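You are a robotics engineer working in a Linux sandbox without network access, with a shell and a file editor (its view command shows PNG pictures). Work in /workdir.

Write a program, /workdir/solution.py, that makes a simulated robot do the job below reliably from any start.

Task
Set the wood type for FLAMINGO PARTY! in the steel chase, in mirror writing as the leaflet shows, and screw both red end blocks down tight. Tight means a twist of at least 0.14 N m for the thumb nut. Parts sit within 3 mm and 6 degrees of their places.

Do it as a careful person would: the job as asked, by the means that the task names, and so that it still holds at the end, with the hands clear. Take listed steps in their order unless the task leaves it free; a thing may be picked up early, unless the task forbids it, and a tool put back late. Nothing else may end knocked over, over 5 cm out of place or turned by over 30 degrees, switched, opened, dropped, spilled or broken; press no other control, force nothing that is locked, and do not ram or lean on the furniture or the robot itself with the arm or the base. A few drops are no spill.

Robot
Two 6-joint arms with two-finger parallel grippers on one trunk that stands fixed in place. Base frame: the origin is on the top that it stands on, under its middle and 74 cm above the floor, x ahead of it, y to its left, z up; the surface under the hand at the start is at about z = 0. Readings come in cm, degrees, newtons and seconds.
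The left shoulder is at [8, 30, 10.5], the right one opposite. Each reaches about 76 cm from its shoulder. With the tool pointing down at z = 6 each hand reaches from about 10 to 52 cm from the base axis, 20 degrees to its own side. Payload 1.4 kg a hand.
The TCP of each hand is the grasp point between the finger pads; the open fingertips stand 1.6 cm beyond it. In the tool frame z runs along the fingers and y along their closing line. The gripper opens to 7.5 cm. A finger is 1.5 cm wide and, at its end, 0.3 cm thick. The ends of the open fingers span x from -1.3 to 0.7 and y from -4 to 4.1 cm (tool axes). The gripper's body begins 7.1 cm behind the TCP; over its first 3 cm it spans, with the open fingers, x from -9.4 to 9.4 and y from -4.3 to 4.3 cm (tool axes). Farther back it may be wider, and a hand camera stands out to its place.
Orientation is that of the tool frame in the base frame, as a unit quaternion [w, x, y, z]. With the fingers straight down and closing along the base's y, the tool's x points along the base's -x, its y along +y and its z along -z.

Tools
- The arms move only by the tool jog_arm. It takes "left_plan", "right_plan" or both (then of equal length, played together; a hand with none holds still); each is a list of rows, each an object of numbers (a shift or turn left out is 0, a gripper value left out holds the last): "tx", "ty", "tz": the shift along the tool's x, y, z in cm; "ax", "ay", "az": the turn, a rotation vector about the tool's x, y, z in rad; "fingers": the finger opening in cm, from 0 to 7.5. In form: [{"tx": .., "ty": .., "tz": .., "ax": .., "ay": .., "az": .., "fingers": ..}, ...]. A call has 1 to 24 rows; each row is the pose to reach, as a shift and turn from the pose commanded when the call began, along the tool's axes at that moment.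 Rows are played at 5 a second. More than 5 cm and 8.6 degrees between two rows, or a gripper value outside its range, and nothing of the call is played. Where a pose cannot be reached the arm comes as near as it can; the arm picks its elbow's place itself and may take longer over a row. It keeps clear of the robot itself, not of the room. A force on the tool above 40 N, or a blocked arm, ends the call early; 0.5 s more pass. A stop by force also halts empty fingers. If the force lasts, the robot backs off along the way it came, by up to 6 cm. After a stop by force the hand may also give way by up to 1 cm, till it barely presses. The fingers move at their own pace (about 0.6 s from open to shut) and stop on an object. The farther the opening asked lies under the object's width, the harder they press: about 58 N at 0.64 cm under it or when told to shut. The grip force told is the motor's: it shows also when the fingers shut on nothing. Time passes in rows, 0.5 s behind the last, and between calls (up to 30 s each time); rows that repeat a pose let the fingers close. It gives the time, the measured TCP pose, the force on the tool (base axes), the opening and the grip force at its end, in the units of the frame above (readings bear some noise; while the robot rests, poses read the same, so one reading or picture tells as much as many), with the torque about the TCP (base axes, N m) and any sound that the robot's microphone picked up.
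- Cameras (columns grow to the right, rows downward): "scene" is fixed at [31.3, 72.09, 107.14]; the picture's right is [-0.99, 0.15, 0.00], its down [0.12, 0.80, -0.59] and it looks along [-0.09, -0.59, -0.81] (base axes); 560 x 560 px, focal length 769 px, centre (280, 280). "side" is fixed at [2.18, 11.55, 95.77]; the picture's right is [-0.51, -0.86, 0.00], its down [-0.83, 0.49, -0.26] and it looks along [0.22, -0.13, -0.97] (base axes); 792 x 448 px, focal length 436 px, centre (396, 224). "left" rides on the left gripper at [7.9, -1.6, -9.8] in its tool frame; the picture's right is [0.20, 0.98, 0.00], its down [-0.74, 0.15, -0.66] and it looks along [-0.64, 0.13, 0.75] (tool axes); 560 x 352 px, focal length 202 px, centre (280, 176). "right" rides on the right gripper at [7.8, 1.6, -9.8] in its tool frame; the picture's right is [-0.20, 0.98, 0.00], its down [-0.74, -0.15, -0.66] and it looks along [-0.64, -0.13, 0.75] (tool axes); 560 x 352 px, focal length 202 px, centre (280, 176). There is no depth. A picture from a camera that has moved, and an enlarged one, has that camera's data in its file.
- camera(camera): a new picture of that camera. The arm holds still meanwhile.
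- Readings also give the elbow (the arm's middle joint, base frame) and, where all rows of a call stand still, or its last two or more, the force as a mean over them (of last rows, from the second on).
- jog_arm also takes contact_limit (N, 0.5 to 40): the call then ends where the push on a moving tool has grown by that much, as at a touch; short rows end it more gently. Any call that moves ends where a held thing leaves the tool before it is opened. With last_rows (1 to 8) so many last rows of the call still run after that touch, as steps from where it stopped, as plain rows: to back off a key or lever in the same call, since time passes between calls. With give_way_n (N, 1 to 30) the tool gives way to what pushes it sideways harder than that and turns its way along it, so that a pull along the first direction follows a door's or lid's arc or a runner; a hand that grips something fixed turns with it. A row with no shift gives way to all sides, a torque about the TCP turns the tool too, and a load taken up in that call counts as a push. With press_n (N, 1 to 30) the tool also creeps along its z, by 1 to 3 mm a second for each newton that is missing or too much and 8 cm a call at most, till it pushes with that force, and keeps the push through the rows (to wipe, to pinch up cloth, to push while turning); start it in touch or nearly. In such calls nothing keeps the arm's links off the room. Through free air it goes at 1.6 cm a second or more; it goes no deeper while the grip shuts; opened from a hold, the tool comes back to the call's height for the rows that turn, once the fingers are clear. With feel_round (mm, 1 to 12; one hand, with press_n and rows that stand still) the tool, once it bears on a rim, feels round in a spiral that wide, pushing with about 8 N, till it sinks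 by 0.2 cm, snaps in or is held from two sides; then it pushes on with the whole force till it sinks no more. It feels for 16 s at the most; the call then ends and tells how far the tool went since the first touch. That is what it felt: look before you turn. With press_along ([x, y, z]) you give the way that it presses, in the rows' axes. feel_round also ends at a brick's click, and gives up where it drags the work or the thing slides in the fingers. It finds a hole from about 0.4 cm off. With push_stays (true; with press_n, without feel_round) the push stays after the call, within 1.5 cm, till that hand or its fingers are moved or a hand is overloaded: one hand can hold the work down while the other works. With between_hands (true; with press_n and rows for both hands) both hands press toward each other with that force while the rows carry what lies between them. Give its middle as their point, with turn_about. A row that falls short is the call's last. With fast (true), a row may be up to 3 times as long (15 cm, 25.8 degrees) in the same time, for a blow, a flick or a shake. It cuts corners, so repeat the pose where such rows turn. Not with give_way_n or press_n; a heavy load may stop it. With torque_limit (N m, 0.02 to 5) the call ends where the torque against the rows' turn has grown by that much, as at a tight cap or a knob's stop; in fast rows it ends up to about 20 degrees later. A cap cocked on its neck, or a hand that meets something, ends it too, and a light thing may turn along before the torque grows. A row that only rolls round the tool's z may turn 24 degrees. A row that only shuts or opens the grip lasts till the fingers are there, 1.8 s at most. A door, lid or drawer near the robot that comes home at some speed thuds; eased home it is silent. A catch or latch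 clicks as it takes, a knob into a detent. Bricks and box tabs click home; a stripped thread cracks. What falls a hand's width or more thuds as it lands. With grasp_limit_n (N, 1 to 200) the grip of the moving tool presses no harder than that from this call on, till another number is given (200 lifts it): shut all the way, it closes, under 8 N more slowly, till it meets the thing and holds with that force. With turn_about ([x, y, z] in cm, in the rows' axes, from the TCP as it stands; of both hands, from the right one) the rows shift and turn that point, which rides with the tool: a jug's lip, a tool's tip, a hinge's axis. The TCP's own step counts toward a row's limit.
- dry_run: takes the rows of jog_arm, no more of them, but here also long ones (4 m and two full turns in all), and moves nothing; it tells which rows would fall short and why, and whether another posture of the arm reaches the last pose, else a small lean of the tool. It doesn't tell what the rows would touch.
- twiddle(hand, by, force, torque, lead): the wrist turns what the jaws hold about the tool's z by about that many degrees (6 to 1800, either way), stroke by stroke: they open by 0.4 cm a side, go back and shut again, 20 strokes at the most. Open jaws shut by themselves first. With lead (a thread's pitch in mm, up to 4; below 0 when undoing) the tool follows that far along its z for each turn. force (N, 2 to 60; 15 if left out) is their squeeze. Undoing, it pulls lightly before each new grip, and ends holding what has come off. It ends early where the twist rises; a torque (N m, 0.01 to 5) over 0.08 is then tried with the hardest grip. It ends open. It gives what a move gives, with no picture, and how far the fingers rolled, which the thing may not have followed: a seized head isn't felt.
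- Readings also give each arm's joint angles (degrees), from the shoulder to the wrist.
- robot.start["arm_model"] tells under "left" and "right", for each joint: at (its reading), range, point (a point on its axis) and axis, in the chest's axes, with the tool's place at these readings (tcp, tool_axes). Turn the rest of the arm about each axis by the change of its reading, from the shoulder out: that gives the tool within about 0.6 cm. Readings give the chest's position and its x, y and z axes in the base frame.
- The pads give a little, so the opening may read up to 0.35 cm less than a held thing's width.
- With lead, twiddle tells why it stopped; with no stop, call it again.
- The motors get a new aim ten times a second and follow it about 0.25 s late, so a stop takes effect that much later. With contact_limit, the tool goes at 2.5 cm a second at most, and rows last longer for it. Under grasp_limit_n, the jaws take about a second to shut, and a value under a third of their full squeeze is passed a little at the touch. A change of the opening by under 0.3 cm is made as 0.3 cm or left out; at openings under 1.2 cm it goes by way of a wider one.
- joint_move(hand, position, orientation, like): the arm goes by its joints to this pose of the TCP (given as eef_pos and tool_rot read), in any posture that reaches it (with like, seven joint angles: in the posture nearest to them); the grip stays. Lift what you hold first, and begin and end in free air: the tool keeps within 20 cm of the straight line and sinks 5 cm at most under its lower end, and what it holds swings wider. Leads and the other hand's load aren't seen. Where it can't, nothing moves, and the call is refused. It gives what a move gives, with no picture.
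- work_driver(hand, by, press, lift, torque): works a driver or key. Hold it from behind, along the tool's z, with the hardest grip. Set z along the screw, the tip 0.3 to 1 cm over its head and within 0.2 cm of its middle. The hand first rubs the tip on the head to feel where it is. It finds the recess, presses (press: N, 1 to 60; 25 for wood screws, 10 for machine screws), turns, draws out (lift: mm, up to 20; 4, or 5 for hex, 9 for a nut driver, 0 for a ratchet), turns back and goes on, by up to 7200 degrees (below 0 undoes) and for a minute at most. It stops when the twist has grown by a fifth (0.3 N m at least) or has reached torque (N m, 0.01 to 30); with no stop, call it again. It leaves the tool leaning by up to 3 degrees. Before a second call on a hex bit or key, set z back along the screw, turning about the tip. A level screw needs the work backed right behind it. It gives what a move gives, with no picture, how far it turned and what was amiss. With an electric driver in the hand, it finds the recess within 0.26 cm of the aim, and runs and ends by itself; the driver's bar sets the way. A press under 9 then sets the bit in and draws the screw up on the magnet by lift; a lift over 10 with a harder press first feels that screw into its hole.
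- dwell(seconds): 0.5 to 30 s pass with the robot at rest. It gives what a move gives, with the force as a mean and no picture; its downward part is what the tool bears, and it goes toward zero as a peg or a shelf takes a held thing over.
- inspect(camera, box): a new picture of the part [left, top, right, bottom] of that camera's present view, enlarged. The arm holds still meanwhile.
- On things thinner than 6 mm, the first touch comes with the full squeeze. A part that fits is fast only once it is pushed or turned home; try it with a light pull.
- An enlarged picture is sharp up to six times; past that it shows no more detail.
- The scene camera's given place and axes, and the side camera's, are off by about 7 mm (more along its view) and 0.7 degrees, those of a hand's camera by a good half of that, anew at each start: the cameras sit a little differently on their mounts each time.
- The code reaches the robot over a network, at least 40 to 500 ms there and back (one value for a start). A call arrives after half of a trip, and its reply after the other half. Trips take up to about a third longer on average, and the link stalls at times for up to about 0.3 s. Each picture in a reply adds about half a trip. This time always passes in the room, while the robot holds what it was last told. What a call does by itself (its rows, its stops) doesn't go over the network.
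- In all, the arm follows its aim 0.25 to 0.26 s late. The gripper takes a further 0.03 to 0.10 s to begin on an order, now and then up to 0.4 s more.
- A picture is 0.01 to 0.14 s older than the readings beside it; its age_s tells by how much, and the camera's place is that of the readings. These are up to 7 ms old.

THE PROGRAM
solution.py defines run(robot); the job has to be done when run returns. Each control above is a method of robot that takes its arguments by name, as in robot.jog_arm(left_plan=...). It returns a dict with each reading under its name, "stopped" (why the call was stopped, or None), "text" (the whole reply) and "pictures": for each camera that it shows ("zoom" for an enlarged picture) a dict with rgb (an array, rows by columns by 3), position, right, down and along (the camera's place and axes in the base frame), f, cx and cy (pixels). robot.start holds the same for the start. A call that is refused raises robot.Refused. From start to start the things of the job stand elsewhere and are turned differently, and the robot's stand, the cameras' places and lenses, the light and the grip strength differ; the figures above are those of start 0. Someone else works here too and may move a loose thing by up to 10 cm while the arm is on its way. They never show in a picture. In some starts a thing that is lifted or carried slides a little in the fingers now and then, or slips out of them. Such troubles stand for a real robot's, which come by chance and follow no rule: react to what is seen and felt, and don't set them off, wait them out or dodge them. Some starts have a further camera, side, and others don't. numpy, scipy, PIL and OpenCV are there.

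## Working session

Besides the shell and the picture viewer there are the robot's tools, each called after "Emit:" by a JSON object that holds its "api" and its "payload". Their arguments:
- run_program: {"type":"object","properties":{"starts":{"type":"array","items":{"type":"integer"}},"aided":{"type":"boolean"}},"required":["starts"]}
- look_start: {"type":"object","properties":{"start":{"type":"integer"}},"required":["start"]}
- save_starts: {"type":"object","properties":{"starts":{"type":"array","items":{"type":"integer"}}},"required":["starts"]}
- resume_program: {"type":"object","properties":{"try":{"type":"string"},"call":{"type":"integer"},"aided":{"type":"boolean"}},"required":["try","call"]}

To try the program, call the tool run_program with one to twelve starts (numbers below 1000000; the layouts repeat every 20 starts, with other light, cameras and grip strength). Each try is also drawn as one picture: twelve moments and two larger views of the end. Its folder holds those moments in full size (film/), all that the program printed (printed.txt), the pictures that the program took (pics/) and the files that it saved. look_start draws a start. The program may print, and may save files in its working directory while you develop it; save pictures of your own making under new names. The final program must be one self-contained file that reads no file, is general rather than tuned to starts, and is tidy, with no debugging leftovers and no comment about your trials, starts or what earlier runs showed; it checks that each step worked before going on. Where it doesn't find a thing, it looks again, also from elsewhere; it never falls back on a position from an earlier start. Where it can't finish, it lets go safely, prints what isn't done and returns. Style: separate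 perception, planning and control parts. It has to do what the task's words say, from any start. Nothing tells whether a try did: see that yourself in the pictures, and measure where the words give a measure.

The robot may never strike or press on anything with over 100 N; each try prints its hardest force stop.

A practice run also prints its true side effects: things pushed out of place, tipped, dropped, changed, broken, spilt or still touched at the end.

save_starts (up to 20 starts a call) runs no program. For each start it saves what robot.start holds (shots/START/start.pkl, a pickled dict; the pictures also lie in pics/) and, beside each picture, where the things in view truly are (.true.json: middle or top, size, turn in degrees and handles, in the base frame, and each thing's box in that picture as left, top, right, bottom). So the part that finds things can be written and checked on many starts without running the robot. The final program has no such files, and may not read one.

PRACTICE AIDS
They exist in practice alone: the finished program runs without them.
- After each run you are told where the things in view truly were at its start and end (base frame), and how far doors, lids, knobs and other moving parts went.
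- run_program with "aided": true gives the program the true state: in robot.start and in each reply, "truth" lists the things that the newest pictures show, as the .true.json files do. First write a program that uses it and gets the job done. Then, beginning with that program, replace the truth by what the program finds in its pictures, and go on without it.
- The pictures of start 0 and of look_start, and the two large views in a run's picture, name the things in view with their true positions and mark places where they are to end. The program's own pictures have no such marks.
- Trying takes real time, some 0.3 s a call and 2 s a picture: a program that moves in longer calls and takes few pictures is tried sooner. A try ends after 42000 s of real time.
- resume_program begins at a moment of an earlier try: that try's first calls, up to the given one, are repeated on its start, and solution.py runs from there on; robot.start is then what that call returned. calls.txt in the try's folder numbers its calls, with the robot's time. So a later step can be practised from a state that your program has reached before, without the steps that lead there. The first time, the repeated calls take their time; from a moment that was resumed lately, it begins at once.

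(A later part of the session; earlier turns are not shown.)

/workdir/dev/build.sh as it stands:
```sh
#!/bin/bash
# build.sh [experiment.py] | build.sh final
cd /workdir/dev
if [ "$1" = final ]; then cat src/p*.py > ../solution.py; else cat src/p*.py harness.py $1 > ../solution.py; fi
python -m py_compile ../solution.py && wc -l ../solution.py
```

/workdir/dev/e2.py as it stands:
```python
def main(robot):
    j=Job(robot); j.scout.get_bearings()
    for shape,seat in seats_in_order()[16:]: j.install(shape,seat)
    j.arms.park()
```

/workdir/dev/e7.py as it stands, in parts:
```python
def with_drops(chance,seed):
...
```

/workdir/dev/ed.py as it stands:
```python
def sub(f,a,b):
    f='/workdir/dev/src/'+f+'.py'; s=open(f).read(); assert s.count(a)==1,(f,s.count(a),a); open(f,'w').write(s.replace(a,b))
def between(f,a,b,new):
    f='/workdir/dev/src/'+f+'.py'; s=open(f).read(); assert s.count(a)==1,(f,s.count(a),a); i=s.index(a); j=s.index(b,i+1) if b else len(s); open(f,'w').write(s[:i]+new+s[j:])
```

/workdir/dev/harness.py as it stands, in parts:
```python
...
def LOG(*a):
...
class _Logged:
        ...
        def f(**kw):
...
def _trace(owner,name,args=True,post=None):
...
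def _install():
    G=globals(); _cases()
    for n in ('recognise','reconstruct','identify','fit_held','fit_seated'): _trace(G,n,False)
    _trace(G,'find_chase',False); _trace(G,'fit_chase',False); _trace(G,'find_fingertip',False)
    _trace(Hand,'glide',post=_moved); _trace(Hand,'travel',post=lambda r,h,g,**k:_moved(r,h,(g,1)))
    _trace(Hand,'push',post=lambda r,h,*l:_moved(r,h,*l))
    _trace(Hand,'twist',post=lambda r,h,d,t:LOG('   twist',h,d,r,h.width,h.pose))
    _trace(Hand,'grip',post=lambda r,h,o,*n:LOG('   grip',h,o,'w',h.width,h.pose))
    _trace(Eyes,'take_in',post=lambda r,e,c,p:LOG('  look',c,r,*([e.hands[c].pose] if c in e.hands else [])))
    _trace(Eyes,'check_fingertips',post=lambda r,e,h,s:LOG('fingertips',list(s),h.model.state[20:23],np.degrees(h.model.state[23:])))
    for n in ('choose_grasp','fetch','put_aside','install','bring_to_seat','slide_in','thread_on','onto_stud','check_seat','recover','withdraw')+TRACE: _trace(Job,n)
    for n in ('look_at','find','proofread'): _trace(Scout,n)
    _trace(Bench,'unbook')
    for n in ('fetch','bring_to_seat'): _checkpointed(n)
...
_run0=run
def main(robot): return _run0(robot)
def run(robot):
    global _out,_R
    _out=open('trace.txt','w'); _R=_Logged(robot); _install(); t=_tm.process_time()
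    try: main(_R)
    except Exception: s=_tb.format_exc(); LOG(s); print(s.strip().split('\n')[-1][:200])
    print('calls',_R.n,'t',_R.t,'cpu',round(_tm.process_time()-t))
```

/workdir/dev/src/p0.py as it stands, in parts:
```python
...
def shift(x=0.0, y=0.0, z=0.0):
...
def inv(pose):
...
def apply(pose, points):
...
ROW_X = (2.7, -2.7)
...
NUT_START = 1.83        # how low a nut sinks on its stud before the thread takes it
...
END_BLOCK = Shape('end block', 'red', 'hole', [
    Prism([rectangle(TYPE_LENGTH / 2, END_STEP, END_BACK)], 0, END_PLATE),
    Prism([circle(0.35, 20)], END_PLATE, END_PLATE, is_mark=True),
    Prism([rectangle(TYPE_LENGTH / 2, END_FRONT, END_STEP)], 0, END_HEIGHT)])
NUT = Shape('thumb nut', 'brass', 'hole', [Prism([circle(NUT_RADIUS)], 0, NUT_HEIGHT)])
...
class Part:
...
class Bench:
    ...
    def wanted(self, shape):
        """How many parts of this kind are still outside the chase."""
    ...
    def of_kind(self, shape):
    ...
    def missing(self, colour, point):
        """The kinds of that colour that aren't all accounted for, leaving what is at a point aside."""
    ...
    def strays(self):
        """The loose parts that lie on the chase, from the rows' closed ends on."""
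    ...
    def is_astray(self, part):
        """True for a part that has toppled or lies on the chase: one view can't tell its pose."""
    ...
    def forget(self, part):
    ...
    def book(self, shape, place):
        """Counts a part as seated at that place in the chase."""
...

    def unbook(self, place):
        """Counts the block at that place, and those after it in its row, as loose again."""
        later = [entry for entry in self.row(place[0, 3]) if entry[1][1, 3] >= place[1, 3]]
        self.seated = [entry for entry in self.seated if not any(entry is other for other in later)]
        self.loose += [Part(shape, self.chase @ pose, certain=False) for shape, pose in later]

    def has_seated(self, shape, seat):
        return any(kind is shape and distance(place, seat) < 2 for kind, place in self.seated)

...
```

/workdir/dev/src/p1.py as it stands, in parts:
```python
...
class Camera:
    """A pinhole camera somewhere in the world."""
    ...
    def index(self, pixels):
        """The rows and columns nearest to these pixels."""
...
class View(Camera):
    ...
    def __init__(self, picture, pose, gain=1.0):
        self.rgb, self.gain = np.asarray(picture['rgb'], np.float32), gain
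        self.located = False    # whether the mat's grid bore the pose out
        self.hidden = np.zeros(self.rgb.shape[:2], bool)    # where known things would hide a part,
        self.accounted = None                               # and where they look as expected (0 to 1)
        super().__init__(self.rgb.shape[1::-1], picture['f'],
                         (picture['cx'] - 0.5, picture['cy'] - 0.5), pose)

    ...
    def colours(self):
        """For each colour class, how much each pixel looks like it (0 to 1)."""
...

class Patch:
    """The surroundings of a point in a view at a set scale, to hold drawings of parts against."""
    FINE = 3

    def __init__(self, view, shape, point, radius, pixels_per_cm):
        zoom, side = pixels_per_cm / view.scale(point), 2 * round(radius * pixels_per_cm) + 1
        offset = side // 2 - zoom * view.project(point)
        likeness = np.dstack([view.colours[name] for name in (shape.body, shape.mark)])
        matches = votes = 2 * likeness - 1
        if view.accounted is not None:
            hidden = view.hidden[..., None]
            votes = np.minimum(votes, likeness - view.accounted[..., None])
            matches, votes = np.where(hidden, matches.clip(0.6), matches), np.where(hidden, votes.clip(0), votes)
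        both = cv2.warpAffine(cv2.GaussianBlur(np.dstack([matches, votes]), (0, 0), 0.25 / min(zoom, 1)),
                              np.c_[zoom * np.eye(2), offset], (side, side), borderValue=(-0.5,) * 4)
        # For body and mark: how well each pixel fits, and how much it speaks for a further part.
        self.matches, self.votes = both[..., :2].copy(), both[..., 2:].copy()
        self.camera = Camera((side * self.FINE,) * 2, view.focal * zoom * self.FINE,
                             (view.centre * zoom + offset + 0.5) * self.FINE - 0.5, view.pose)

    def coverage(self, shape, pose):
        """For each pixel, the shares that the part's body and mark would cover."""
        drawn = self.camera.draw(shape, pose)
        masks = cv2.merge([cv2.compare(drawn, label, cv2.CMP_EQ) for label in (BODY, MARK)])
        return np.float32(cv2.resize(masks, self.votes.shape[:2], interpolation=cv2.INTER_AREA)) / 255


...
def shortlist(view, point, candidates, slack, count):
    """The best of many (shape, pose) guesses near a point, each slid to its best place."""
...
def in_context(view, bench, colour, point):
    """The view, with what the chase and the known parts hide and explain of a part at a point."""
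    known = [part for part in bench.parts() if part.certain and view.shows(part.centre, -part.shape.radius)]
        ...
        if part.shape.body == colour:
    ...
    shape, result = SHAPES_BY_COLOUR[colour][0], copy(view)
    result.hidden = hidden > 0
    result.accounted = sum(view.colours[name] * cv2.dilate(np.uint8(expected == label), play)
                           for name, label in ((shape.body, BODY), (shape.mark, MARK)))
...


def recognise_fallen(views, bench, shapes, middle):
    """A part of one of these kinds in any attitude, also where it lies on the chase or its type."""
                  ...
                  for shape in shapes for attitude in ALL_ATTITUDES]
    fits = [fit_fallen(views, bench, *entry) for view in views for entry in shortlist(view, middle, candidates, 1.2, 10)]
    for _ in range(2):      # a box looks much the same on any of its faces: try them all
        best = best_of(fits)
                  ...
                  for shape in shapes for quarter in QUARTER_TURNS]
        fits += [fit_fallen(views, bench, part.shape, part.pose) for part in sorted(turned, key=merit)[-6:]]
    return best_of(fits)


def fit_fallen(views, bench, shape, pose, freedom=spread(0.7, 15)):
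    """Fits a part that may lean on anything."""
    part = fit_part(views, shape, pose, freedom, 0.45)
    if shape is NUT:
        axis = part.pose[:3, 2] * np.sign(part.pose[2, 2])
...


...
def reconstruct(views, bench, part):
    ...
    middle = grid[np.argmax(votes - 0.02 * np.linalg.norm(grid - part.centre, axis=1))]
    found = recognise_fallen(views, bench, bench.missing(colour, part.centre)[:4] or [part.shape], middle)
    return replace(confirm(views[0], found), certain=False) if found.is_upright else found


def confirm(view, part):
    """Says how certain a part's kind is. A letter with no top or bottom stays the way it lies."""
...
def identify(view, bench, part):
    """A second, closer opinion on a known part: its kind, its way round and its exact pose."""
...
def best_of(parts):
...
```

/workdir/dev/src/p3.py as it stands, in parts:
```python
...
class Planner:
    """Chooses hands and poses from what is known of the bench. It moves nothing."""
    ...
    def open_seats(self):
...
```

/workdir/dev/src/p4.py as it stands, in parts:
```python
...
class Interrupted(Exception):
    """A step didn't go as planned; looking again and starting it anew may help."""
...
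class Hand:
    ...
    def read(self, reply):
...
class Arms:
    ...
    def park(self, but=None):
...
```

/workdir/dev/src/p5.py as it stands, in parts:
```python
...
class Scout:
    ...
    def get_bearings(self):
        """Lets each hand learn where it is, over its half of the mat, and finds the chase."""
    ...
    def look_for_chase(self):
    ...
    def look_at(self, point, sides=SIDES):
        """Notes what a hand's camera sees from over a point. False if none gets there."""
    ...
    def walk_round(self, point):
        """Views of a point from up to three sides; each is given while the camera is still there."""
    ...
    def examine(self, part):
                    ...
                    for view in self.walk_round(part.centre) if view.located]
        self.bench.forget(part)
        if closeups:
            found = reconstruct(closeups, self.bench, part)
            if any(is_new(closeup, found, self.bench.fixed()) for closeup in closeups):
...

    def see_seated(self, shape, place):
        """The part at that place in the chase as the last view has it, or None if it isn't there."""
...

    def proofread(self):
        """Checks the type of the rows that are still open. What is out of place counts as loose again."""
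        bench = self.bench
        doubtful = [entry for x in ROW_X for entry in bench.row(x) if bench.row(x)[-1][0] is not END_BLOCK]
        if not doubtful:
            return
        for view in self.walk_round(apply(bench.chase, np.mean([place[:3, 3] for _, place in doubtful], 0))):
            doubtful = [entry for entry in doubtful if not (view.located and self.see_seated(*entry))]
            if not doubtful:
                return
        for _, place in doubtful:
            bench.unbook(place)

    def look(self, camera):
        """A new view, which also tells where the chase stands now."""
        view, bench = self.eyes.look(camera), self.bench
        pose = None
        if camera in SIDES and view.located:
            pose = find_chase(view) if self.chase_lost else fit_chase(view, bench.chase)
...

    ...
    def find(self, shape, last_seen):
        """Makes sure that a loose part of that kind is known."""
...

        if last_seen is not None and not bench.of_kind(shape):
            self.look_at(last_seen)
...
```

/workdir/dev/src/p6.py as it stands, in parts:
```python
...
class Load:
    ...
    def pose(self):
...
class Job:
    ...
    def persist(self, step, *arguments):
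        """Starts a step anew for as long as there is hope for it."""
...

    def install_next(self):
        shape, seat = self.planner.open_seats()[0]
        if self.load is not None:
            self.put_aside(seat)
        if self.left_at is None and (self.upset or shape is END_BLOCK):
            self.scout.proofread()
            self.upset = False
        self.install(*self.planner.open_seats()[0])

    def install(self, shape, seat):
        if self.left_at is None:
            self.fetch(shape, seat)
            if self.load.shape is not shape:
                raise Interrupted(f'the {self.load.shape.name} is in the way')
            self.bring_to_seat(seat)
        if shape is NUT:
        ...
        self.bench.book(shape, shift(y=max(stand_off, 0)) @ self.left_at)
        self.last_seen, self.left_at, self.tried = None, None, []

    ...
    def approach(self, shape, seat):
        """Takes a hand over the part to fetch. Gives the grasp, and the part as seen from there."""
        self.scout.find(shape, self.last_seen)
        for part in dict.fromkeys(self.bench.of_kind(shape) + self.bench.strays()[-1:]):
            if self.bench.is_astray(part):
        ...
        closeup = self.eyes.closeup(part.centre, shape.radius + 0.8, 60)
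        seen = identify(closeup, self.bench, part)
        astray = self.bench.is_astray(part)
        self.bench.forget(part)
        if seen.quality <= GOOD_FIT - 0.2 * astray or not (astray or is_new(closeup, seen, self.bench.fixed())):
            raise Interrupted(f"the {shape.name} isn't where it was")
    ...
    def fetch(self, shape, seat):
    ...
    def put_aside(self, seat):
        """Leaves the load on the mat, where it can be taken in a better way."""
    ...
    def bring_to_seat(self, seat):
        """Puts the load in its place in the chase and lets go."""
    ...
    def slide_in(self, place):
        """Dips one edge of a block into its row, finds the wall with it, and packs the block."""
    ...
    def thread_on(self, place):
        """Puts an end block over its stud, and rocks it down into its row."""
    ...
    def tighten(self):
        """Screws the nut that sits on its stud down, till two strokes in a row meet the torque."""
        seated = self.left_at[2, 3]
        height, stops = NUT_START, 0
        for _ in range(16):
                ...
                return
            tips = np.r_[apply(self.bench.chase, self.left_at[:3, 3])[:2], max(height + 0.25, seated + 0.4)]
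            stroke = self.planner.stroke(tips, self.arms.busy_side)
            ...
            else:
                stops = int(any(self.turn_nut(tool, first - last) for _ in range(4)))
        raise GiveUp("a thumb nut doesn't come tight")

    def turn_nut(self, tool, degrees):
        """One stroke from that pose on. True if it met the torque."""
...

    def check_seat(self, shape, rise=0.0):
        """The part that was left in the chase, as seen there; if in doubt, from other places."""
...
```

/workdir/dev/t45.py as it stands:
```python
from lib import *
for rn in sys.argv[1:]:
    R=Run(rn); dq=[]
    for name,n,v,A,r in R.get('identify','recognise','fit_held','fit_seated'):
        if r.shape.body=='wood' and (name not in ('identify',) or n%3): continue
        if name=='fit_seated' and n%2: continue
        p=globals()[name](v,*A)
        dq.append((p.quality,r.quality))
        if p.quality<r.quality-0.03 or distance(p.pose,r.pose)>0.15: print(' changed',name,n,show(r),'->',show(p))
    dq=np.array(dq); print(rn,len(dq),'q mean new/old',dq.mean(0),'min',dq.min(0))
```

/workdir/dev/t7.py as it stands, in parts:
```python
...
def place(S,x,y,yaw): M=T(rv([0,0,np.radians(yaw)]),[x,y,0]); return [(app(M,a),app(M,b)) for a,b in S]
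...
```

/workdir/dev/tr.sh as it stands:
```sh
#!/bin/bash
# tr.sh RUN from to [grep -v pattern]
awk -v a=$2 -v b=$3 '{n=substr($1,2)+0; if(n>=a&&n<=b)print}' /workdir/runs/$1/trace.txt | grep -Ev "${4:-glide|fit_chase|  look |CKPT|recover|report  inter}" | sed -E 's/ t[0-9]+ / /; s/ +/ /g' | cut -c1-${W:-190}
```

View /tmp/v.png

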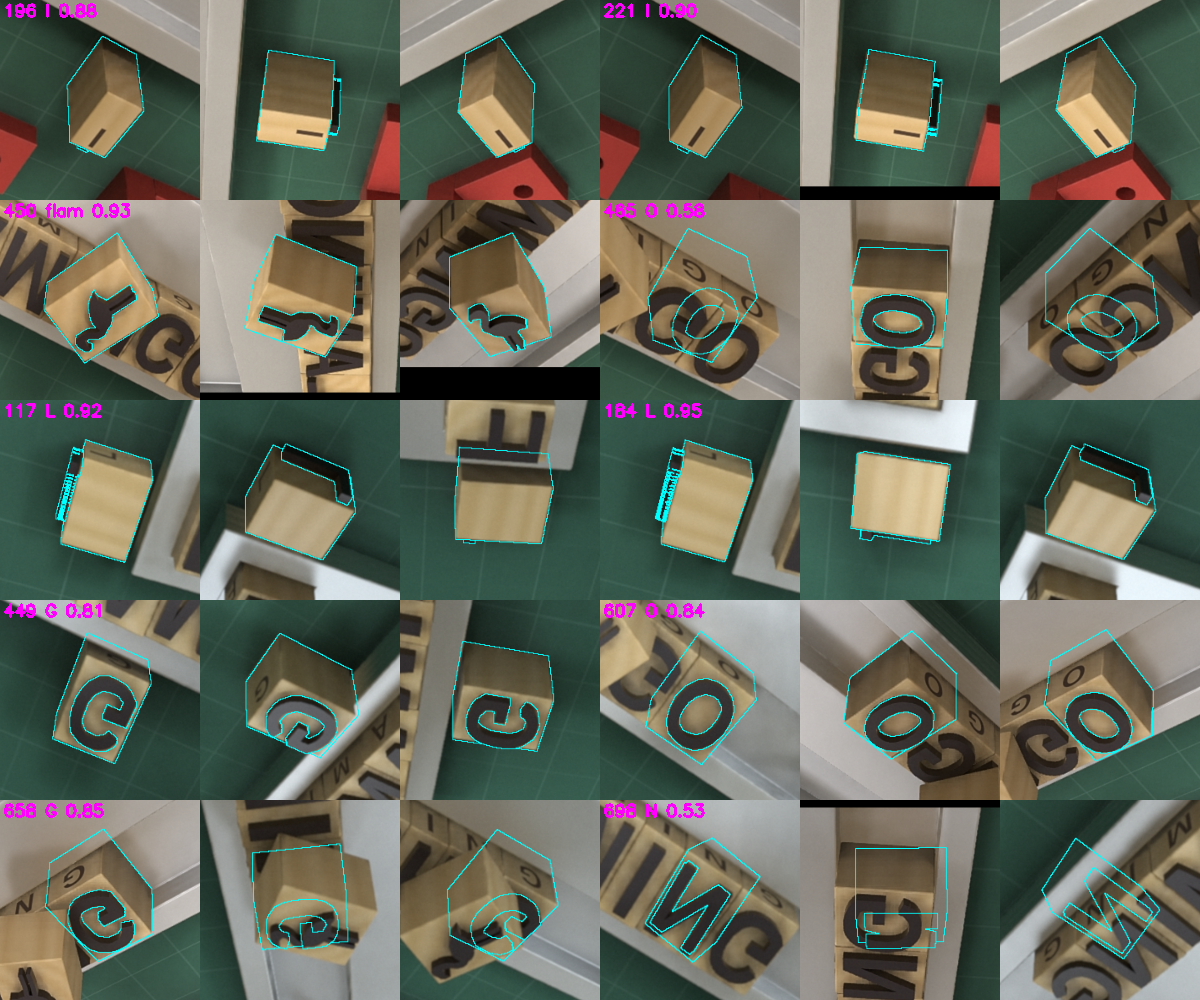

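```bash
cd /workdir/dev; python - <<'E'
from ed import *
between('p1','''        likeness = np.dstack([view.colours''','''        self.camera = Camera(''','''        scores = cv2.warpAffine(cv2.GaussianBlur(view.scores(shape), (0, 0), 0.25 / min(zoom, 1)),
                                np.c_[zoom * np.eye(2), offset], (side, side), borderValue=(-0.5,) * 4)
        self.matches, self.votes = scores[..., :2].copy(), scores[..., 2:].copy()
''')
sub('p1','''        self.accounted = None                               # and where they look as expected (0 to 1)
''','''        self.accounted = None                               # and where they look as expected (0 to 1)
        self.known_scores = {}
''')
sub('p1','''

class Patch:''','''
    def scores(self, shape):
        """How well each pixel fits a part's body and its mark, and how much it speaks for either."""
        if shape.body not in self.known_scores:
            likeness = np.dstack([self.colours[name] for name in (shape.body, shape.mark)])
            matches, hidden = 2 * likeness - 1, self.hidden[..., None]
            votes = matches if self.accounted is None else np.minimum(matches, likeness - self.accounted[..., None])
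            self.known_scores[shape.body] = np.dstack([np.where(hidden, matches.clip(0.6), matches),
                                                       np.where(hidden, votes.clip(0), votes)])
        return self.known_scores[shape.body]


class Patch:''')
sub('p1','''    result.hidden = hidden > 0
''','''    result.hidden, result.known_scores = hidden > 0, {}
''')
sub('p1','''def recognise_fallen(views, bench, shapes, middle):''','''def recognise_fallen(views, bench, shapes, middle, guesses=()):''')
sub('p1','''    fits = [fit_fallen(views, bench, *entry) for view in views for entry in shortlist(view, middle, candidates, 1.2, 10)]
''','''    guesses = [*guesses, *(entry for view in views for entry in shortlist(view, middle, candidates, 1.2, 8))]
    fits = [fit_fallen(views, bench, *entry) for entry in guesses]
''')
sub('p1','''    found = recognise_fallen(views, bench, bench.missing(colour, part.centre)[:4] or [part.shape], middle)
''','''    shapes = bench.missing(colour, part.centre)[:4] or [part.shape]
    found = recognise_fallen(views, bench, shapes, middle, [(part.shape, part.pose)])
''')
between('p0','    def unbook(','    def has_seated(','''    def unbook(self, entry):
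        """Counts a seated part as loose again, somewhere about its seat."""
        self.seated = [other for other in self.seated if other is not entry]
        self.loose.append(Part(entry[0], self.chase @ entry[1], certain=False))

''')
between('p5','    def proofread(','    def look(','''    def proofread(self):
        """Checks the rows that are still open. False if that has brought up more to do."""
        bench, count = self.bench, len(self.bench.seated)
        rows = [row for row in map(bench.row, ROW_X) if row and row[-1][0] is not END_BLOCK]
        doubtful = sum(rows, [])
        if not doubtful:
            return True
        for view in self.walk_round(apply(bench.chase, np.mean([place[:3, 3] for _, place in doubtful], 0))):
            doubtful = [entry for entry in doubtful if not (view.located and self.see_seated(*entry))]
            if not doubtful:
                return True
        self.look_at(apply(bench.chase, doubtful[0][1][:3, 3]))     # something may just lie on top
        for row in rows:
            while row and not bench.strays() and any(entry is row[-1] for entry in doubtful):
                bench.unbook(row.pop())
        return len(bench.seated) == count and not bench.strays()

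''')
sub('p5','''        for row in rows:
            while row and not bench.strays() and any(entry is row[-1] for entry in doubtful):
                bench.unbook(row.pop())
        return len(bench.seated) == count and not bench.strays()
''','''        for row in [] if bench.strays() else rows:
            while row and any(entry is row[-1] for entry in doubtful):
                bench.unbook(row.pop())
        return not bench.strays()
''')
sub('p5','''        bench, count = self.bench, len(self.bench.seated)
''','''        bench = self.bench
''')
sub('p5','''        if last_seen is not None and not bench.of_kind(shape):''','''        if last_seen is not None and len(bench.of_kind(shape)) < bench.wanted(shape):''')
between('p6','    def install_next(','        if shape is NUT:','''    def install_next(self):
        shape, seat = self.planner.open_seats()[0]
        if self.load is not None:
            self.put_aside(seat)
        if self.left_at is None:
            self.scout.find(shape, self.last_seen)
            if (self.upset or shape is END_BLOCK and not self.tried) and not self.bench.strays():
                self.upset = False
                if not self.scout.proofread():
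                    raise Interrupted('the type has been upset')
            self.fetch(shape, seat)
            if self.load.shape is not shape:
                raise Interrupted(f'the {self.load.shape.name} is in the way')
            self.bring_to_seat(seat)
''')
sub('p6','''        self.scout.find(shape, self.last_seen)
        for part in dict''','''        for part in dict''')
sub('p6','''        seen = identify(closeup, self.bench, part)
        astray = self.bench.is_astray(part)
        self.bench.forget(part)
''','''        self.bench.forget(part)
        seen, astray = identify(closeup, self.bench, part), self.bench.is_astray(part)
''')
s=open('harness.py').read()
s=s.replace("'put_aside','install',","'put_aside',").replace("    _trace(Bench,'unbook')","    _trace(Bench,'unbook'); _trace(Bench,'book',post=lambda r,b,s,p:LOG('install',s,p))"); open('harness.py','w').write(s)
open('e2.py','w').write('''def main(robot):
    j=Job(robot); j.scout.get_bearings(); f=Planner.open_seats
    Planner.open_seats=lambda p:[e for e in f(p) if e[0].body!='wood']
    while j.planner.open_seats(): j.persist(j.install_next)
    j.arms.park()
''')
E
python t52.py -r 025_start9:465 025_start12:698:117; python t45.py 019_start8 019_start9 | cut -c1-170; W=150 ./tr.sh 025_start9 290 325 "glide|fit_chase|  look |CKPT|recover|report  inter|grip|find "
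```

```text
465 O q0.77 e6.0 [-2.31  3.93  0.45] yaw -0.2 tilt 0.9 14.4
117 L q0.92 e6.7 [ -1.81 -10.59   0.82] yaw -0.0 tilt 90.0 14.5
698 N q0.53 e1.9 [-1.97  1.23 -1.02] yaw 2.3 tilt 22.2 11.3
 changed recognise 21 thumb nut q0.57 e0.0 [12.08  8.2   0.92] yaw 147.1 tilt 65.5 -> thumb nut q0.65 e1.3 [12.22  8.11  0.91] yaw 146.8 tilt 65.1
 changed identify 426 balloon q0.96 e0.0 [-15.82  26.59   0.45] yaw 50.3 tilt 112.3 -> balloon q0.76 e4.7 [-16.93  26.36   1.69] yaw 169.7 tilt 179.9
019_start8 42 q mean new/old [0.92 0.87] min [0.65 0.57]
 changed recognise 306 thumb nut q0.58 e0.0 [14.28 -2.31  0.58] yaw 81.8 tilt 47.8 -> thumb nut q0.93 e2.5 [15.22 -2.85 -0.18] yaw -3.2 tilt 31.6
 changed recognise 719 thumb nut q0.87 e0.0 [-1.69  7.96  0.42] yaw 1.6 tilt 0.0 -> thumb nut q0.95 e3.3 [-1.9   8.01  0.42] yaw -0.6 tilt 0.0
 changed recognise 765 end block q0.34 e0.0 [-5.2   6.2   1.25] yaw -141.5 tilt 3.8 -> end block q0.21 e7.8 [-6.23  6.02  1.28] yaw 166.1 tilt 4.1
 changed recognise 763 thumb nut q0.90 e0.0 [0.61 6.89 0.86] yaw -137.8 tilt 34.9 -> thumb nut q0.95 e3.3 [-0.3   7.53  1.76] yaw -0.5 tilt 3.7
 changed identify 773 thumb nut q0.83 e0.0 [0.04 7.22 1.9 ] yaw -138.0 tilt 39.0 -> thumb nut q0.98 e3.3 [-0.07  7.41  1.46] yaw -140.4 tilt 5.7
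 changed recognise 787 end block q-0.53 e0.0 [-0.09  7.21  0.41] yaw -5.4 tilt 4.0 -> end block q-0.52 e2.7 [-0.14  7.29  0.54] yaw -5.3 tilt 4.5
 changed identify 790 thumb nut q0.90 e0.0 [-0.3   7.57  1.82] yaw 53.6 tilt 2.0 -> thumb nut q0.95 e-0.1 [0.03 7.22 1.9 ] yaw -141.1 tilt 39.1
 changed recognise 946 thumb nut q0.39 e0.0 [15.05 -3.07 -0.12] yaw 94.3 tilt 38.1 -> thumb nut q0.83 e2.0 [15.3  -2.8  -0.17] yaw 2.4 tilt 29.4
019_start9 65 q mean new/old [0.69 0.62] min [-1. -1.]
#290 bring_to_seat RAISED Interrupted('dropped')
#296 fit_seated -> <F q0.87 [-2.45 -8.34 0.52 y-0.0 t2.9]>
#297 fit_seated -> <L q0.85 [-2.44 -6.92 0.51 y-0.2 t2.3]>
#298 fit_seated -> <A q0.78 [-2.45 -5.08 0.51 y0.2 t2.2]>
#299 fit_seated -> <M q0.78 [-2.44 -3.03 0.54 y0.5 t1.7]>
#299 fit_seated -> <I q0.71 [-2.37 -1.52 0.45 y0.1 t3.1]>
#299 proofread -> None
#303 recognise -> <N q0.89 [0.96 -11.20 -0.01 y-0.5 t0.1]>
#303 look_at [ 0.06 -5.57 3.72] -> True
#304 choose_grasp N [2.70 -0.05 0.42 y0.0 t0.0] -> (G(right c1.5 d1 o3.5 [0.96 -11.45 2.82 y89.5 t9.9]) <N q0.89 [0.96 -11.20 -0.01 y-0.5 t0.1]>)
#307 recognise -> <N? q0.95 [0.93 -11.14 0.00 y179.5 t0.1]>
#307 identify -> <N? q0.95 [0.93 -11.14 0.00 y179.5 t0.1]>
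#307 fetch RAISED Interrupted('the N needs another grasp')
#311 fit_seated -> <F q0.86 [-2.45 -8.31 0.53 y0.0 t3.2]>
#312 fit_seated -> <L q0.84 [-2.44 -6.88 0.49 y0.2 t2.0]>
#313 fit_seated -> <A q0.78 [-2.45 -5.08 0.51 y-0.6 t2.4]>
#314 fit_seated -> <M q0.76 [-2.44 -3.01 0.52 y0.5 t1.7]>
#314 fit_seated -> <I q0.67 [-2.37 -1.50 0.44 y0.3 t3.0]>
#314 proofread -> None
#315 choose_grasp N [2.70 -0.05 0.42 y0.0 t0.0] -> (G(right c2.8 d1 o4.0 [0.93 -11.14 2.80 y-90.5 t0.1]) <N? q0.95 [0.93 -11.14 0.00 y179.5 t0.1]>)
#319 identify -> <N q0.91 [0.93 -11.24 0.06 y-0.5 t0.3]>
#319 fetch RAISED Interrupted('the N needs another grasp')
#324 fit_seated -> <F q0.86 [-2.45 -8.34 0.52 y0.0 t2.8]>
#325 fit_seated -> <L q0.84 [-2.44 -6.91 0.50 y0.0 t2.2]>
```

```bash
cd /workdir/dev; python - <<'E'
from ed import *
sub('p1','''        fits += [fit_fallen(views, bench, part.shape, part.pose) for part in sorted(turned, key=merit)[-6:]]
    return best_of(fits)
''','''        fits += [fit_fallen(views, bench, part.shape, part.pose) for part in sorted(turned, key=merit)[-6:]]
    best = best_of(fits)
    return replace(confirm(views[0], best), certain=False) if best.is_upright else best
''')
sub('p1','''    found = recognise_fallen(views, bench, shapes, middle, [(part.shape, part.pose)])
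    return replace(confirm(views[0], found), certain=False) if found.is_upright else found
''','''    return recognise_fallen(views, bench, shapes, middle, [(part.shape, part.pose)])
''')
between('p6','''        if shape is NUT:
            self.tighten()''','''        self.last_seen, self.left_at, self.tried = None''','''        if shape is NUT:
            self.tighten()
        else:
            stand_off = apply(inv(self.bench.chase @ seat), self.check_seat(shape).pose[:3, 3])[1]
            self.left_at = shift(y=max(stand_off, 0)) @ self.left_at
        self.bench.book(shape, self.left_at)
''')
between('p6','''        height, stops = NUT_START, 0''','''            tips = np.r_''','''        height, stops, turned = NUT_START, 0, False
        for _ in range(16):
            nut = self.look_at_seat(NUT, height - seated) if turned else self.check_seat(NUT, height - seated)
            height = height if nut is None else nut.pose[2, 3]
            if stops >= 2 and height < seated + 0.2:
                return
''')
sub('p6','''                stops = int(any(self.turn_nut(tool, first - last) for _ in range(4)))
''','''                stops, turned = int(any(self.turn_nut(tool, first - last) for _ in range(4))), True
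''')
between('p6','    def check_seat(','''

def run(robot)''','''    def look_at_seat(self, shape, rise):
        """The part that was left in the chase, if need be as seen from elsewhere, or None."""
        place = shift(z=rise) @ self.left_at
        self.scout.look(self.arms.busy_side)
        part = self.scout.see_seated(shape, place)
        if part is not None:
            return part
        self.scout.look_for_chase()
        views = self.scout.walk_round(apply(self.bench.chase, place[:3, 3]))
        return next(filter(None, (self.scout.see_seated(shape, place) for _ in views)), None)

    def check_seat(self, shape, rise=0.0):
        part = self.look_at_seat(shape, rise)
        if part is None:
            self.left_at = None
            raise Interrupted(f"the {shape.name} isn't in its place")
        return part
''')
s=open('harness.py').read()
s=s.replace("'check_seat','recover'","'look_at_seat','recover'"); open('harness.py','w').write(s)
s=open('e7.py').read(); open('drops.py','w').write(s[:s.index('def main')])
open('e8.py','w').write(open('drops.py').read()+open('e2.py').read().replace("    j=Job(robot);","    with_drops(0.6,int(abs(robot.start['left_eef_pos'][0])*100)); j=Job(robot);"))
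E
cat > sm.sh <<'E'
#!/bin/bash
# sm.sh RUNPREFIX : one line of events per run
for d in /workdir/runs/$1*; do echo -n "${d##*/}: "; grep -E "DROP|RAISED|REFUSED|Error| install |unbook|reconstruct|onto_stud|slide_in.*False|thread_on.*False|put_aside| proofread.*False" $d/trace.txt | sed -E 's/ t[0-9]+ / /; s/ +/ /g; s/Interrupted//; s/#[0-9]+ install ([^ ]{1,2}).*/[\1]/; s/[a-z_]+ RAISED //; s/the //g; s/ \[.*\] -> / /; s/reconstruct -> <([^[]*)\[.* (t[0-9]+).*/R:\1\2/; s/#[0-9]+ put_aside.*/aside/; s/#[0-9]+ onto_stud True//; s/.doesn.t go into its place as it is held/ regrasp/; s/(DROP [^[]*)\[([^ ]*) ([^ ]*).*/\1\2,\3/; s/["()'"'"']//g' | cut -c1-${W:-70} | tr '\n' ' ' | sed -E 's/\] +\[/,/g; s/ +/ /g'; echo; done
E
chmod +x sm.sh; ./sm.sh 025_start9; ./build.sh e8.py
```

```text
025_start9: [F] #73 DROP L -1.88,-12.04 #74 dropped [L,A,M] #164 DROP I 0.93,4.56 #165 dropped #179 ! was taken for I #196 R:I? q0.61 t89 #196 no hand can take I #221 R:I? q0.74 t24 #232 I regrasp aside #255 R:I? q0.92 t0 [I] #289 DROP N 0.83,-11.10 #290 dropped #307 N needs another grasp #319 N needs another grasp [N,G,O] #412 DROP flamingo -3.12,-0.88 #413 dropped #435 unbook None #435 unbook None #450 R:flamingo? q0.90 t0 #465 R:O? q0.56 t5 #470 G isnt where it was #562 GiveUpI cant be found 
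2629 ../solution.py
```

Emit:
{"api": "run_program", "payload": {"starts": [9,18,3]}}

```text
start 9: the program ran to its end; ended at 1551 s after 858 calls; force stops 0; side effects: ty end1 is still touched; picture: runs/026_start9/film.png
truly, at the start (base frame, cm): type chase middle [31.2, -4.3, 1.7], turned -90.0 degrees; letter block middle [26.7, -26.6, 1.8], turned -90.0 degrees; letter block middle [33.7, -21.0, 1.8], turned -90.0 degrees; letter block middle [40.7, 17.6, 1.8], turned -90.0 degrees; letter block middle [33.7, -26.6, 1.8], turned -90.0 degrees; letter block middle [40.7, 12.0, 1.8], turned -90.0 degrees; letter block middle [33.7, -32.2, 1.8], turned -90.0 degrees; letter block middle [40.7, -26.6, 1.8], turned -90.0 degrees; letter block middle [33.7, 17.6, 1.8], turned -90.0 degrees; flamingo block middle [33.7, 23.2, 1.8], turned -90.0 degrees; letter block middle [26.7, 12.0, 1.8], turned -90.0 degrees; letter block middle [16.7, -33.9, 1.2], turned -78.0 degrees; letter block middle [33.7, 12.0, 1.8], turned -90.0 degrees; letter block middle [26.7, -21.0, 1.8], turned -90.0 degrees; letter block middle [26.7, 23.2, 1.8], turned -90.0 degrees; exclamation block middle [40.7, -21.0, 1.8], turned -90.0 degrees
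truly, at the end (base frame, cm): type chase middle [31.2, -4.3, 1.7], turned -90.0 degrees; letter block middle [26.7, -26.6, 1.8], turned -90.0 degrees; letter block middle [33.7, -21.0, 1.8], turned -90.0 degrees; letter block middle [40.7, 17.6, 1.8], turned -90.0 degrees; letter block middle [33.7, -26.6, 1.8], turned -90.0 degrees; letter block middle [40.7, 12.0, 1.8], turned -90.0 degrees; letter block middle [33.7, -32.2, 1.8], turned -90.0 degrees; letter block middle [40.7, -26.6, 1.8], turned -90.0 degrees; letter block middle [33.7, 17.6, 1.8], turned -90.0 degrees; flamingo block middle [33.7, 23.2, 1.8], turned -90.0 degrees; letter block middle [26.7, 12.0, 1.8], turned -90.0 degrees; letter block middle [16.7, -33.9, 1.2], turned -78.0 degrees; letter block middle [33.7, 12.0, 1.8], turned -90.0 degrees; letter block middle [26.7, -21.0, 1.8], turned -90.0 degrees; letter block middle [26.7, 23.2, 1.8], turned -90.0 degrees; exclamation block middle [40.7, -21.0, 1.8], turned -90.0 degrees
<run_path>.GiveUp: the end block doesn't go into its place as it is held
calls 858 t 1550.4 cpu 434

start 18: the program ran to its end; ended at 772 s after 492 calls; force stops 0; side effects: none; picture: runs/026_start18/film.png
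truly, at the start (base frame, cm): type chase middle [31.2, -14.3, 1.7], turned -90.0 degrees; letter block middle [26.7, -36.6, 1.8], turned -90.0 degrees; letter block middle [33.7, -31.0, 1.8], turned -90.0 degrees; letter block middle [40.7, 7.6, 1.8], turned -90.0 degrees; letter block middle [31.2, -36.6, 1.8], turned -132.0 degrees; letter block middle [43.4, 1.4, 1.8], turned -58.0 degrees; letter block middle [33.7, -42.2, 1.8], turned -90.0 degrees; letter block middle [40.7, -36.6, 1.8], turned -90.0 degrees; letter block middle [33.7, 7.6, 1.8], turned -90.0 degrees; flamingo block middle [33.7, 13.2, 1.8], turned -90.0 degrees; letter block middle [26.7, 2.0, 1.8], turned -90.0 degrees; letter block middle [11.9, -43.3, 1.2], turned 177.0 degrees; letter block middle [33.7, 2.0, 1.8], turned -90.0 degrees; letter block middle [26.7, -31.0, 1.8], turned -90.0 degrees; letter block middle [26.7, 13.2, 1.8], turned -90.0 degrees; exclamation block middle [40.7, -31.0, 1.8], turned -90.0 degrees
truly, at the end (base frame, cm): type chase middle [31.2, -14.3, 1.7], turned -90.0 degrees; letter block middle [26.7, -36.6, 1.8], turned -90.0 degrees; letter block middle [33.7, -31.0, 1.8], turned -90.0 degrees; letter block middle [40.7, 7.6, 1.8], turned -90.0 degrees; letter block middle [31.2, -36.6, 1.8], turned -132.0 degrees; letter block middle [43.4, 1.4, 1.8], turned -58.0 degrees; letter block middle [33.7, -42.2, 1.8], turned -90.0 degrees; letter block middle [40.7, -36.6, 1.8], turned -90.0 degrees; letter block middle [33.7, 7.6, 1.8], turned -90.0 degrees; flamingo block middle [33.7, 13.2, 1.8], turned -90.0 degrees; letter block middle [26.7, 2.0, 1.8], turned -90.0 degrees; letter block middle [11.9, -43.3, 1.2], turned 177.0 degrees; letter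 block middle [33.7, 2.0, 1.8], turned -90.0 degrees; letter block middle [26.7, -31.0, 1.8], turned -90.0 degrees; letter block middle [26.7, 13.2, 1.8], turned -90.0 degrees; exclamation block middle [40.7, -31.0, 1.8], turned -90.0 degrees
calls 492 t 772.2 cpu 73

start 3: the program ran to its end; ended at 751 s after 487 calls; force stops 0; side effects: none; picture: runs/026_start3/film.png
truly, at the start (base frame, cm): type chase middle [31.2, 0.7, 1.7], turned -90.0 degrees; letter block middle [26.7, -21.6, 1.8], turned -90.0 degrees; letter block middle [33.7, -16.0, 1.8], turned -90.0 degrees; letter block middle [40.7, 22.6, 1.8], turned -90.0 degrees; letter block middle [33.7, -21.6, 1.8], turned -90.0 degrees; letter block middle [47.9, 10.0, 1.8], turned 25.0 degrees; letter block middle [36.3, -28.4, 1.8], turned -163.0 degrees; letter block middle [40.7, -21.6, 1.8], turned -90.0 degrees; letter block middle [33.7, 22.6, 1.8], turned -90.0 degrees; flamingo block middle [33.7, 28.2, 1.8], turned -90.0 degrees; letter block middle [26.7, 17.0, 1.8], turned -90.0 degrees; letter block middle [22.6, -27.0, 1.8], turned 45.0 degrees; letter block middle [33.7, 17.0, 1.8], turned -90.0 degrees; letter block middle [26.7, -16.0, 1.8], turned -90.0 degrees; letter block middle [26.7, 28.2, 1.8], turned -90.0 degrees; exclamation block middle [40.7, -16.0, 1.8], turned -90.0 degrees
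truly, at the end (base frame, cm): type chase middle [31.2, 0.7, 1.7], turned -90.0 degrees; letter block middle [26.7, -21.6, 1.8], turned -90.0 degrees; letter block middle [33.7, -16.0, 1.8], turned -90.0 degrees; letter block middle [40.7, 22.6, 1.8], turned -90.0 degrees; letter block middle [33.7, -21.6, 1.8], turned -90.0 degrees; letter block middle [47.9, 10.0, 1.8], turned 25.0 degrees; letter block middle [36.3, -28.4, 1.8], turned -163.0 degrees; letter block middle [40.7, -21.6, 1.8], turned -90.0 degrees; letter block middle [33.7, 22.6, 1.8], turned -90.0 degrees; flamingo block middle [33.7, 28.2, 1.8], turned -90.0 degrees; letter block middle [26.7, 17.0, 1.8], turned -90.0 degrees; letter block middle [22.6, -27.0, 1.8], turned 45.0 degrees; letter block middle [33.7, 17.0, 1.8], turned -90.0 degrees; letter block middle [26.7, -16.0, 1.8], turned -90.0 degrees; letter block middle [26.7, 28.2, 1.8], turned -90.0 degrees; exclamation block middle [40.7, -16.0, 1.8], turned -90.0 degrees
calls 487 t 750.5 cpu 52
```

```bash
cd /workdir/dev; W=50 ./sm.sh 026; python summ.py 026 | grep -oE "taps[0-9]+(-fail)?|start[0-9]+" | tr '\n' ' '
```

```text
026_start18: #51 DROP end block -1.76,8.58 #52 dropped #76 R:end block? q0.91 t33 [en] #123 DROP end block -7.45,8.61 #124 dropped #145 R:end block? q0.88 t29 [en] #188 DROP thumb nut 3.82,0.38 #189 dropped [th] #350 thumb nut regrasp #354 DROP thumb nut 6.68,13.28 #355 dropped [th] 
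026_start3:  [en] #82 end block isnt where it was #96 DROP end block 2.26,2.20 #97 dropped [en] #145 DROP thumb nut 0.32,3.87 #146 dropped [th] #323 DROP thumb nut -6.59,7.88 #324 dropped #348 R:thumb nut? q0.95 t4 [th] 
026_start9:  [en] #78 DROP end block -0.19,6.33 #79 dropped #102 R:end block? q0.87 t90 #110 end block regrasp aside #135 R:end block? q0.83 t89 #143 end block regrasp aside #167 R:end block? q0.89 t89 #177 end block regrasp aside #200 R:end block? q0.88 t89 #212 end block regrasp aside #236 R:end block? q0.90 t89 #248 end block regrasp aside #272 R:end block? q0.89 t89 #280 end block regrasp aside #304 R:end block? q0.88 t89 #312 end block regrasp aside #336 R:end block? q0.89 t89 #344 end block regrasp aside #369 R:end block? q0.89 t89 #379 fingers didnt get round end block #395 R:end block? q0.83 t89 #407 end block regrasp aside #430 R:end block? q0.88 t89 #441 end block regrasp aside #465 R:end block? q0.88 t89 #474 end block regrasp aside #499 R:end block? q0.89 t89 #512 end block regrasp aside #536 R:end block? q0.89 t89 #545 end block regrasp aside #570 R:end block? q0.89 t89 #578 end block regrasp aside #601 R:end block? q0.89 t89 #610 end block regrasp aside #633 R:end block? q0.88 t89 #649 end block regrasp aside #674 R:end block? q0.88 t89 #684 end block regrasp aside #707 R:end block? q0.89 t89 #719 end block regrasp aside #746 R:end block? q0.89 t89 #756 end block regrasp aside #780 R:end block? q0.88 t89 #791 end block regrasp aside #817 R:end block? q0.89 t89 #825 end block regrasp aside #849 R:end block? q0.89 t89 #858 end block regrasp 
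start18 taps2 taps2 taps3 taps1 start3 taps2 taps1 taps2 taps3 start9 taps1 
```

```bash
cd /workdir/dev; W=150 ./tr.sh 026_start9 100 177 "glide|fit_chase|  look |CKPT|recover|report  inter|find |RAISED"; grep -E "twist" ../runs/026_start3/trace.txt | awk '{print $5,$6,$7}' | tr '\n' ';'; grep "look_at_seat thumb" ../runs/026_start3/trace.txt | cut -d'>' -f2 | cut -c12-50 | tr '\n' ';'; python t52.py 026_start9:102:135:167:200
```

```text
#102 reconstruct -> <end block? q0.87 [0.73 6.67 1.30 y5.2 t90.0]>
#103 choose_grasp end block [-2.70 8.31 0.42 y0.0 t0.0] -> (G(left c26.5 d0 o5.9 [1.38 5.57 2.60 y5.2 t0.0]) <end block? q0.87 [0.73 6.67 1.30 y5.2 t9
#106 identify -> <end block? q0.91 [0.75 6.68 1.28 y5.2 t89.5]>
#109 grip left 0 w 4.40 [1.34 5.58 2.57 y5.4 t0.3]
#110 fetch end block [-2.70 8.31 0.42 y0.0 t0.0] -> None
#111 grip left 0 w 4.40 [1.22 5.56 6.09 y5.2 t0.3]
#116 fit_held -> <end block q0.96 [5.08 9.18 4.74 y0.1 t89.7]>
#119 grip left 5.90 w 5.90 [5.39 8.01 2.55 y-0.1 t0.4]
#120 put_aside [-2.70 8.31 0.42 y0.0 t0.0] -> None
#120 proofread -> True
#135 reconstruct -> <end block? q0.83 [4.83 9.27 1.29 y0.2 t89.7]>
#136 choose_grasp end block [-2.70 8.31 0.42 y0.0 t0.0] -> (G(left c26.5 d0 o5.9 [5.38 8.13 2.60 y0.2 t0.0]) <end block? q0.83 [4.83 9.27 1.29 y0.2 t8
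#139 identify -> <end block? q0.95 [4.84 9.28 1.28 y0.2 t89.6]>
#142 grip left 0 w 4.40 [5.43 8.05 2.52 y0.1 t0.3]
#143 fetch end block [-2.70 8.31 0.42 y0.0 t0.0] -> None
#144 grip left 0 w 4.40 [5.44 8.08 6.08 y-0.1 t0.1]
#149 fit_held -> <end block q0.96 [4.85 11.12 4.55 y-0.1 t89.9]>
#152 grip left 5.90 w 5.90 [5.82 9.96 2.58 y-0.3 t0.8]
#153 put_aside [-2.70 8.31 0.42 y0.0 t0.0] -> None
#167 reconstruct -> <end block? q0.89 [5.17 11.15 1.29 y-0.1 t89.9]>
#168 choose_grasp end block [-2.70 8.31 0.42 y0.0 t0.0] -> (G(left c26.5 d0 o5.9 [5.72 10.00 2.59 y-0.1 t0.0]) <end block? q0.89 [5.17 11.15 1.29 y-0.
#171 identify -> <end block? q0.94 [5.18 11.15 1.28 y-0.0 t89.6]>
#176 grip left 0 w 4.40 [5.68 9.96 2.60 y0.0 t0.3]
#177 fetch end block [-2.70 8.31 0.42 y0.0 t0.0] -> None
170.00 False 1.85;170.00 False 1.88;170.00 False 1.85;170.00 False 1.79;170.00 False 1.85;170.00 False 1.88;170.00 False 1.79;170.00 False 1.85;165.00 False 1.88;165.00 False 1.79;165.00 False 1.88;165.00 False 1.79;165.00 False 1.88;165.00 True 1.79;40 True 1.79;170.00 False 1.79;170.00 False 1.85;170.00 False 1.88;170.00 False 1.82;165.00 False 1.82;165.00 False 1.88;165.00 False 1.79;165.00 False 1.88;160.00 False 1.79;160.00 False 1.88;160.00 False 1.82;160.00 False 1.85;160.00 False 1.85;160.00 True 1.79;40 True 1.79;
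```

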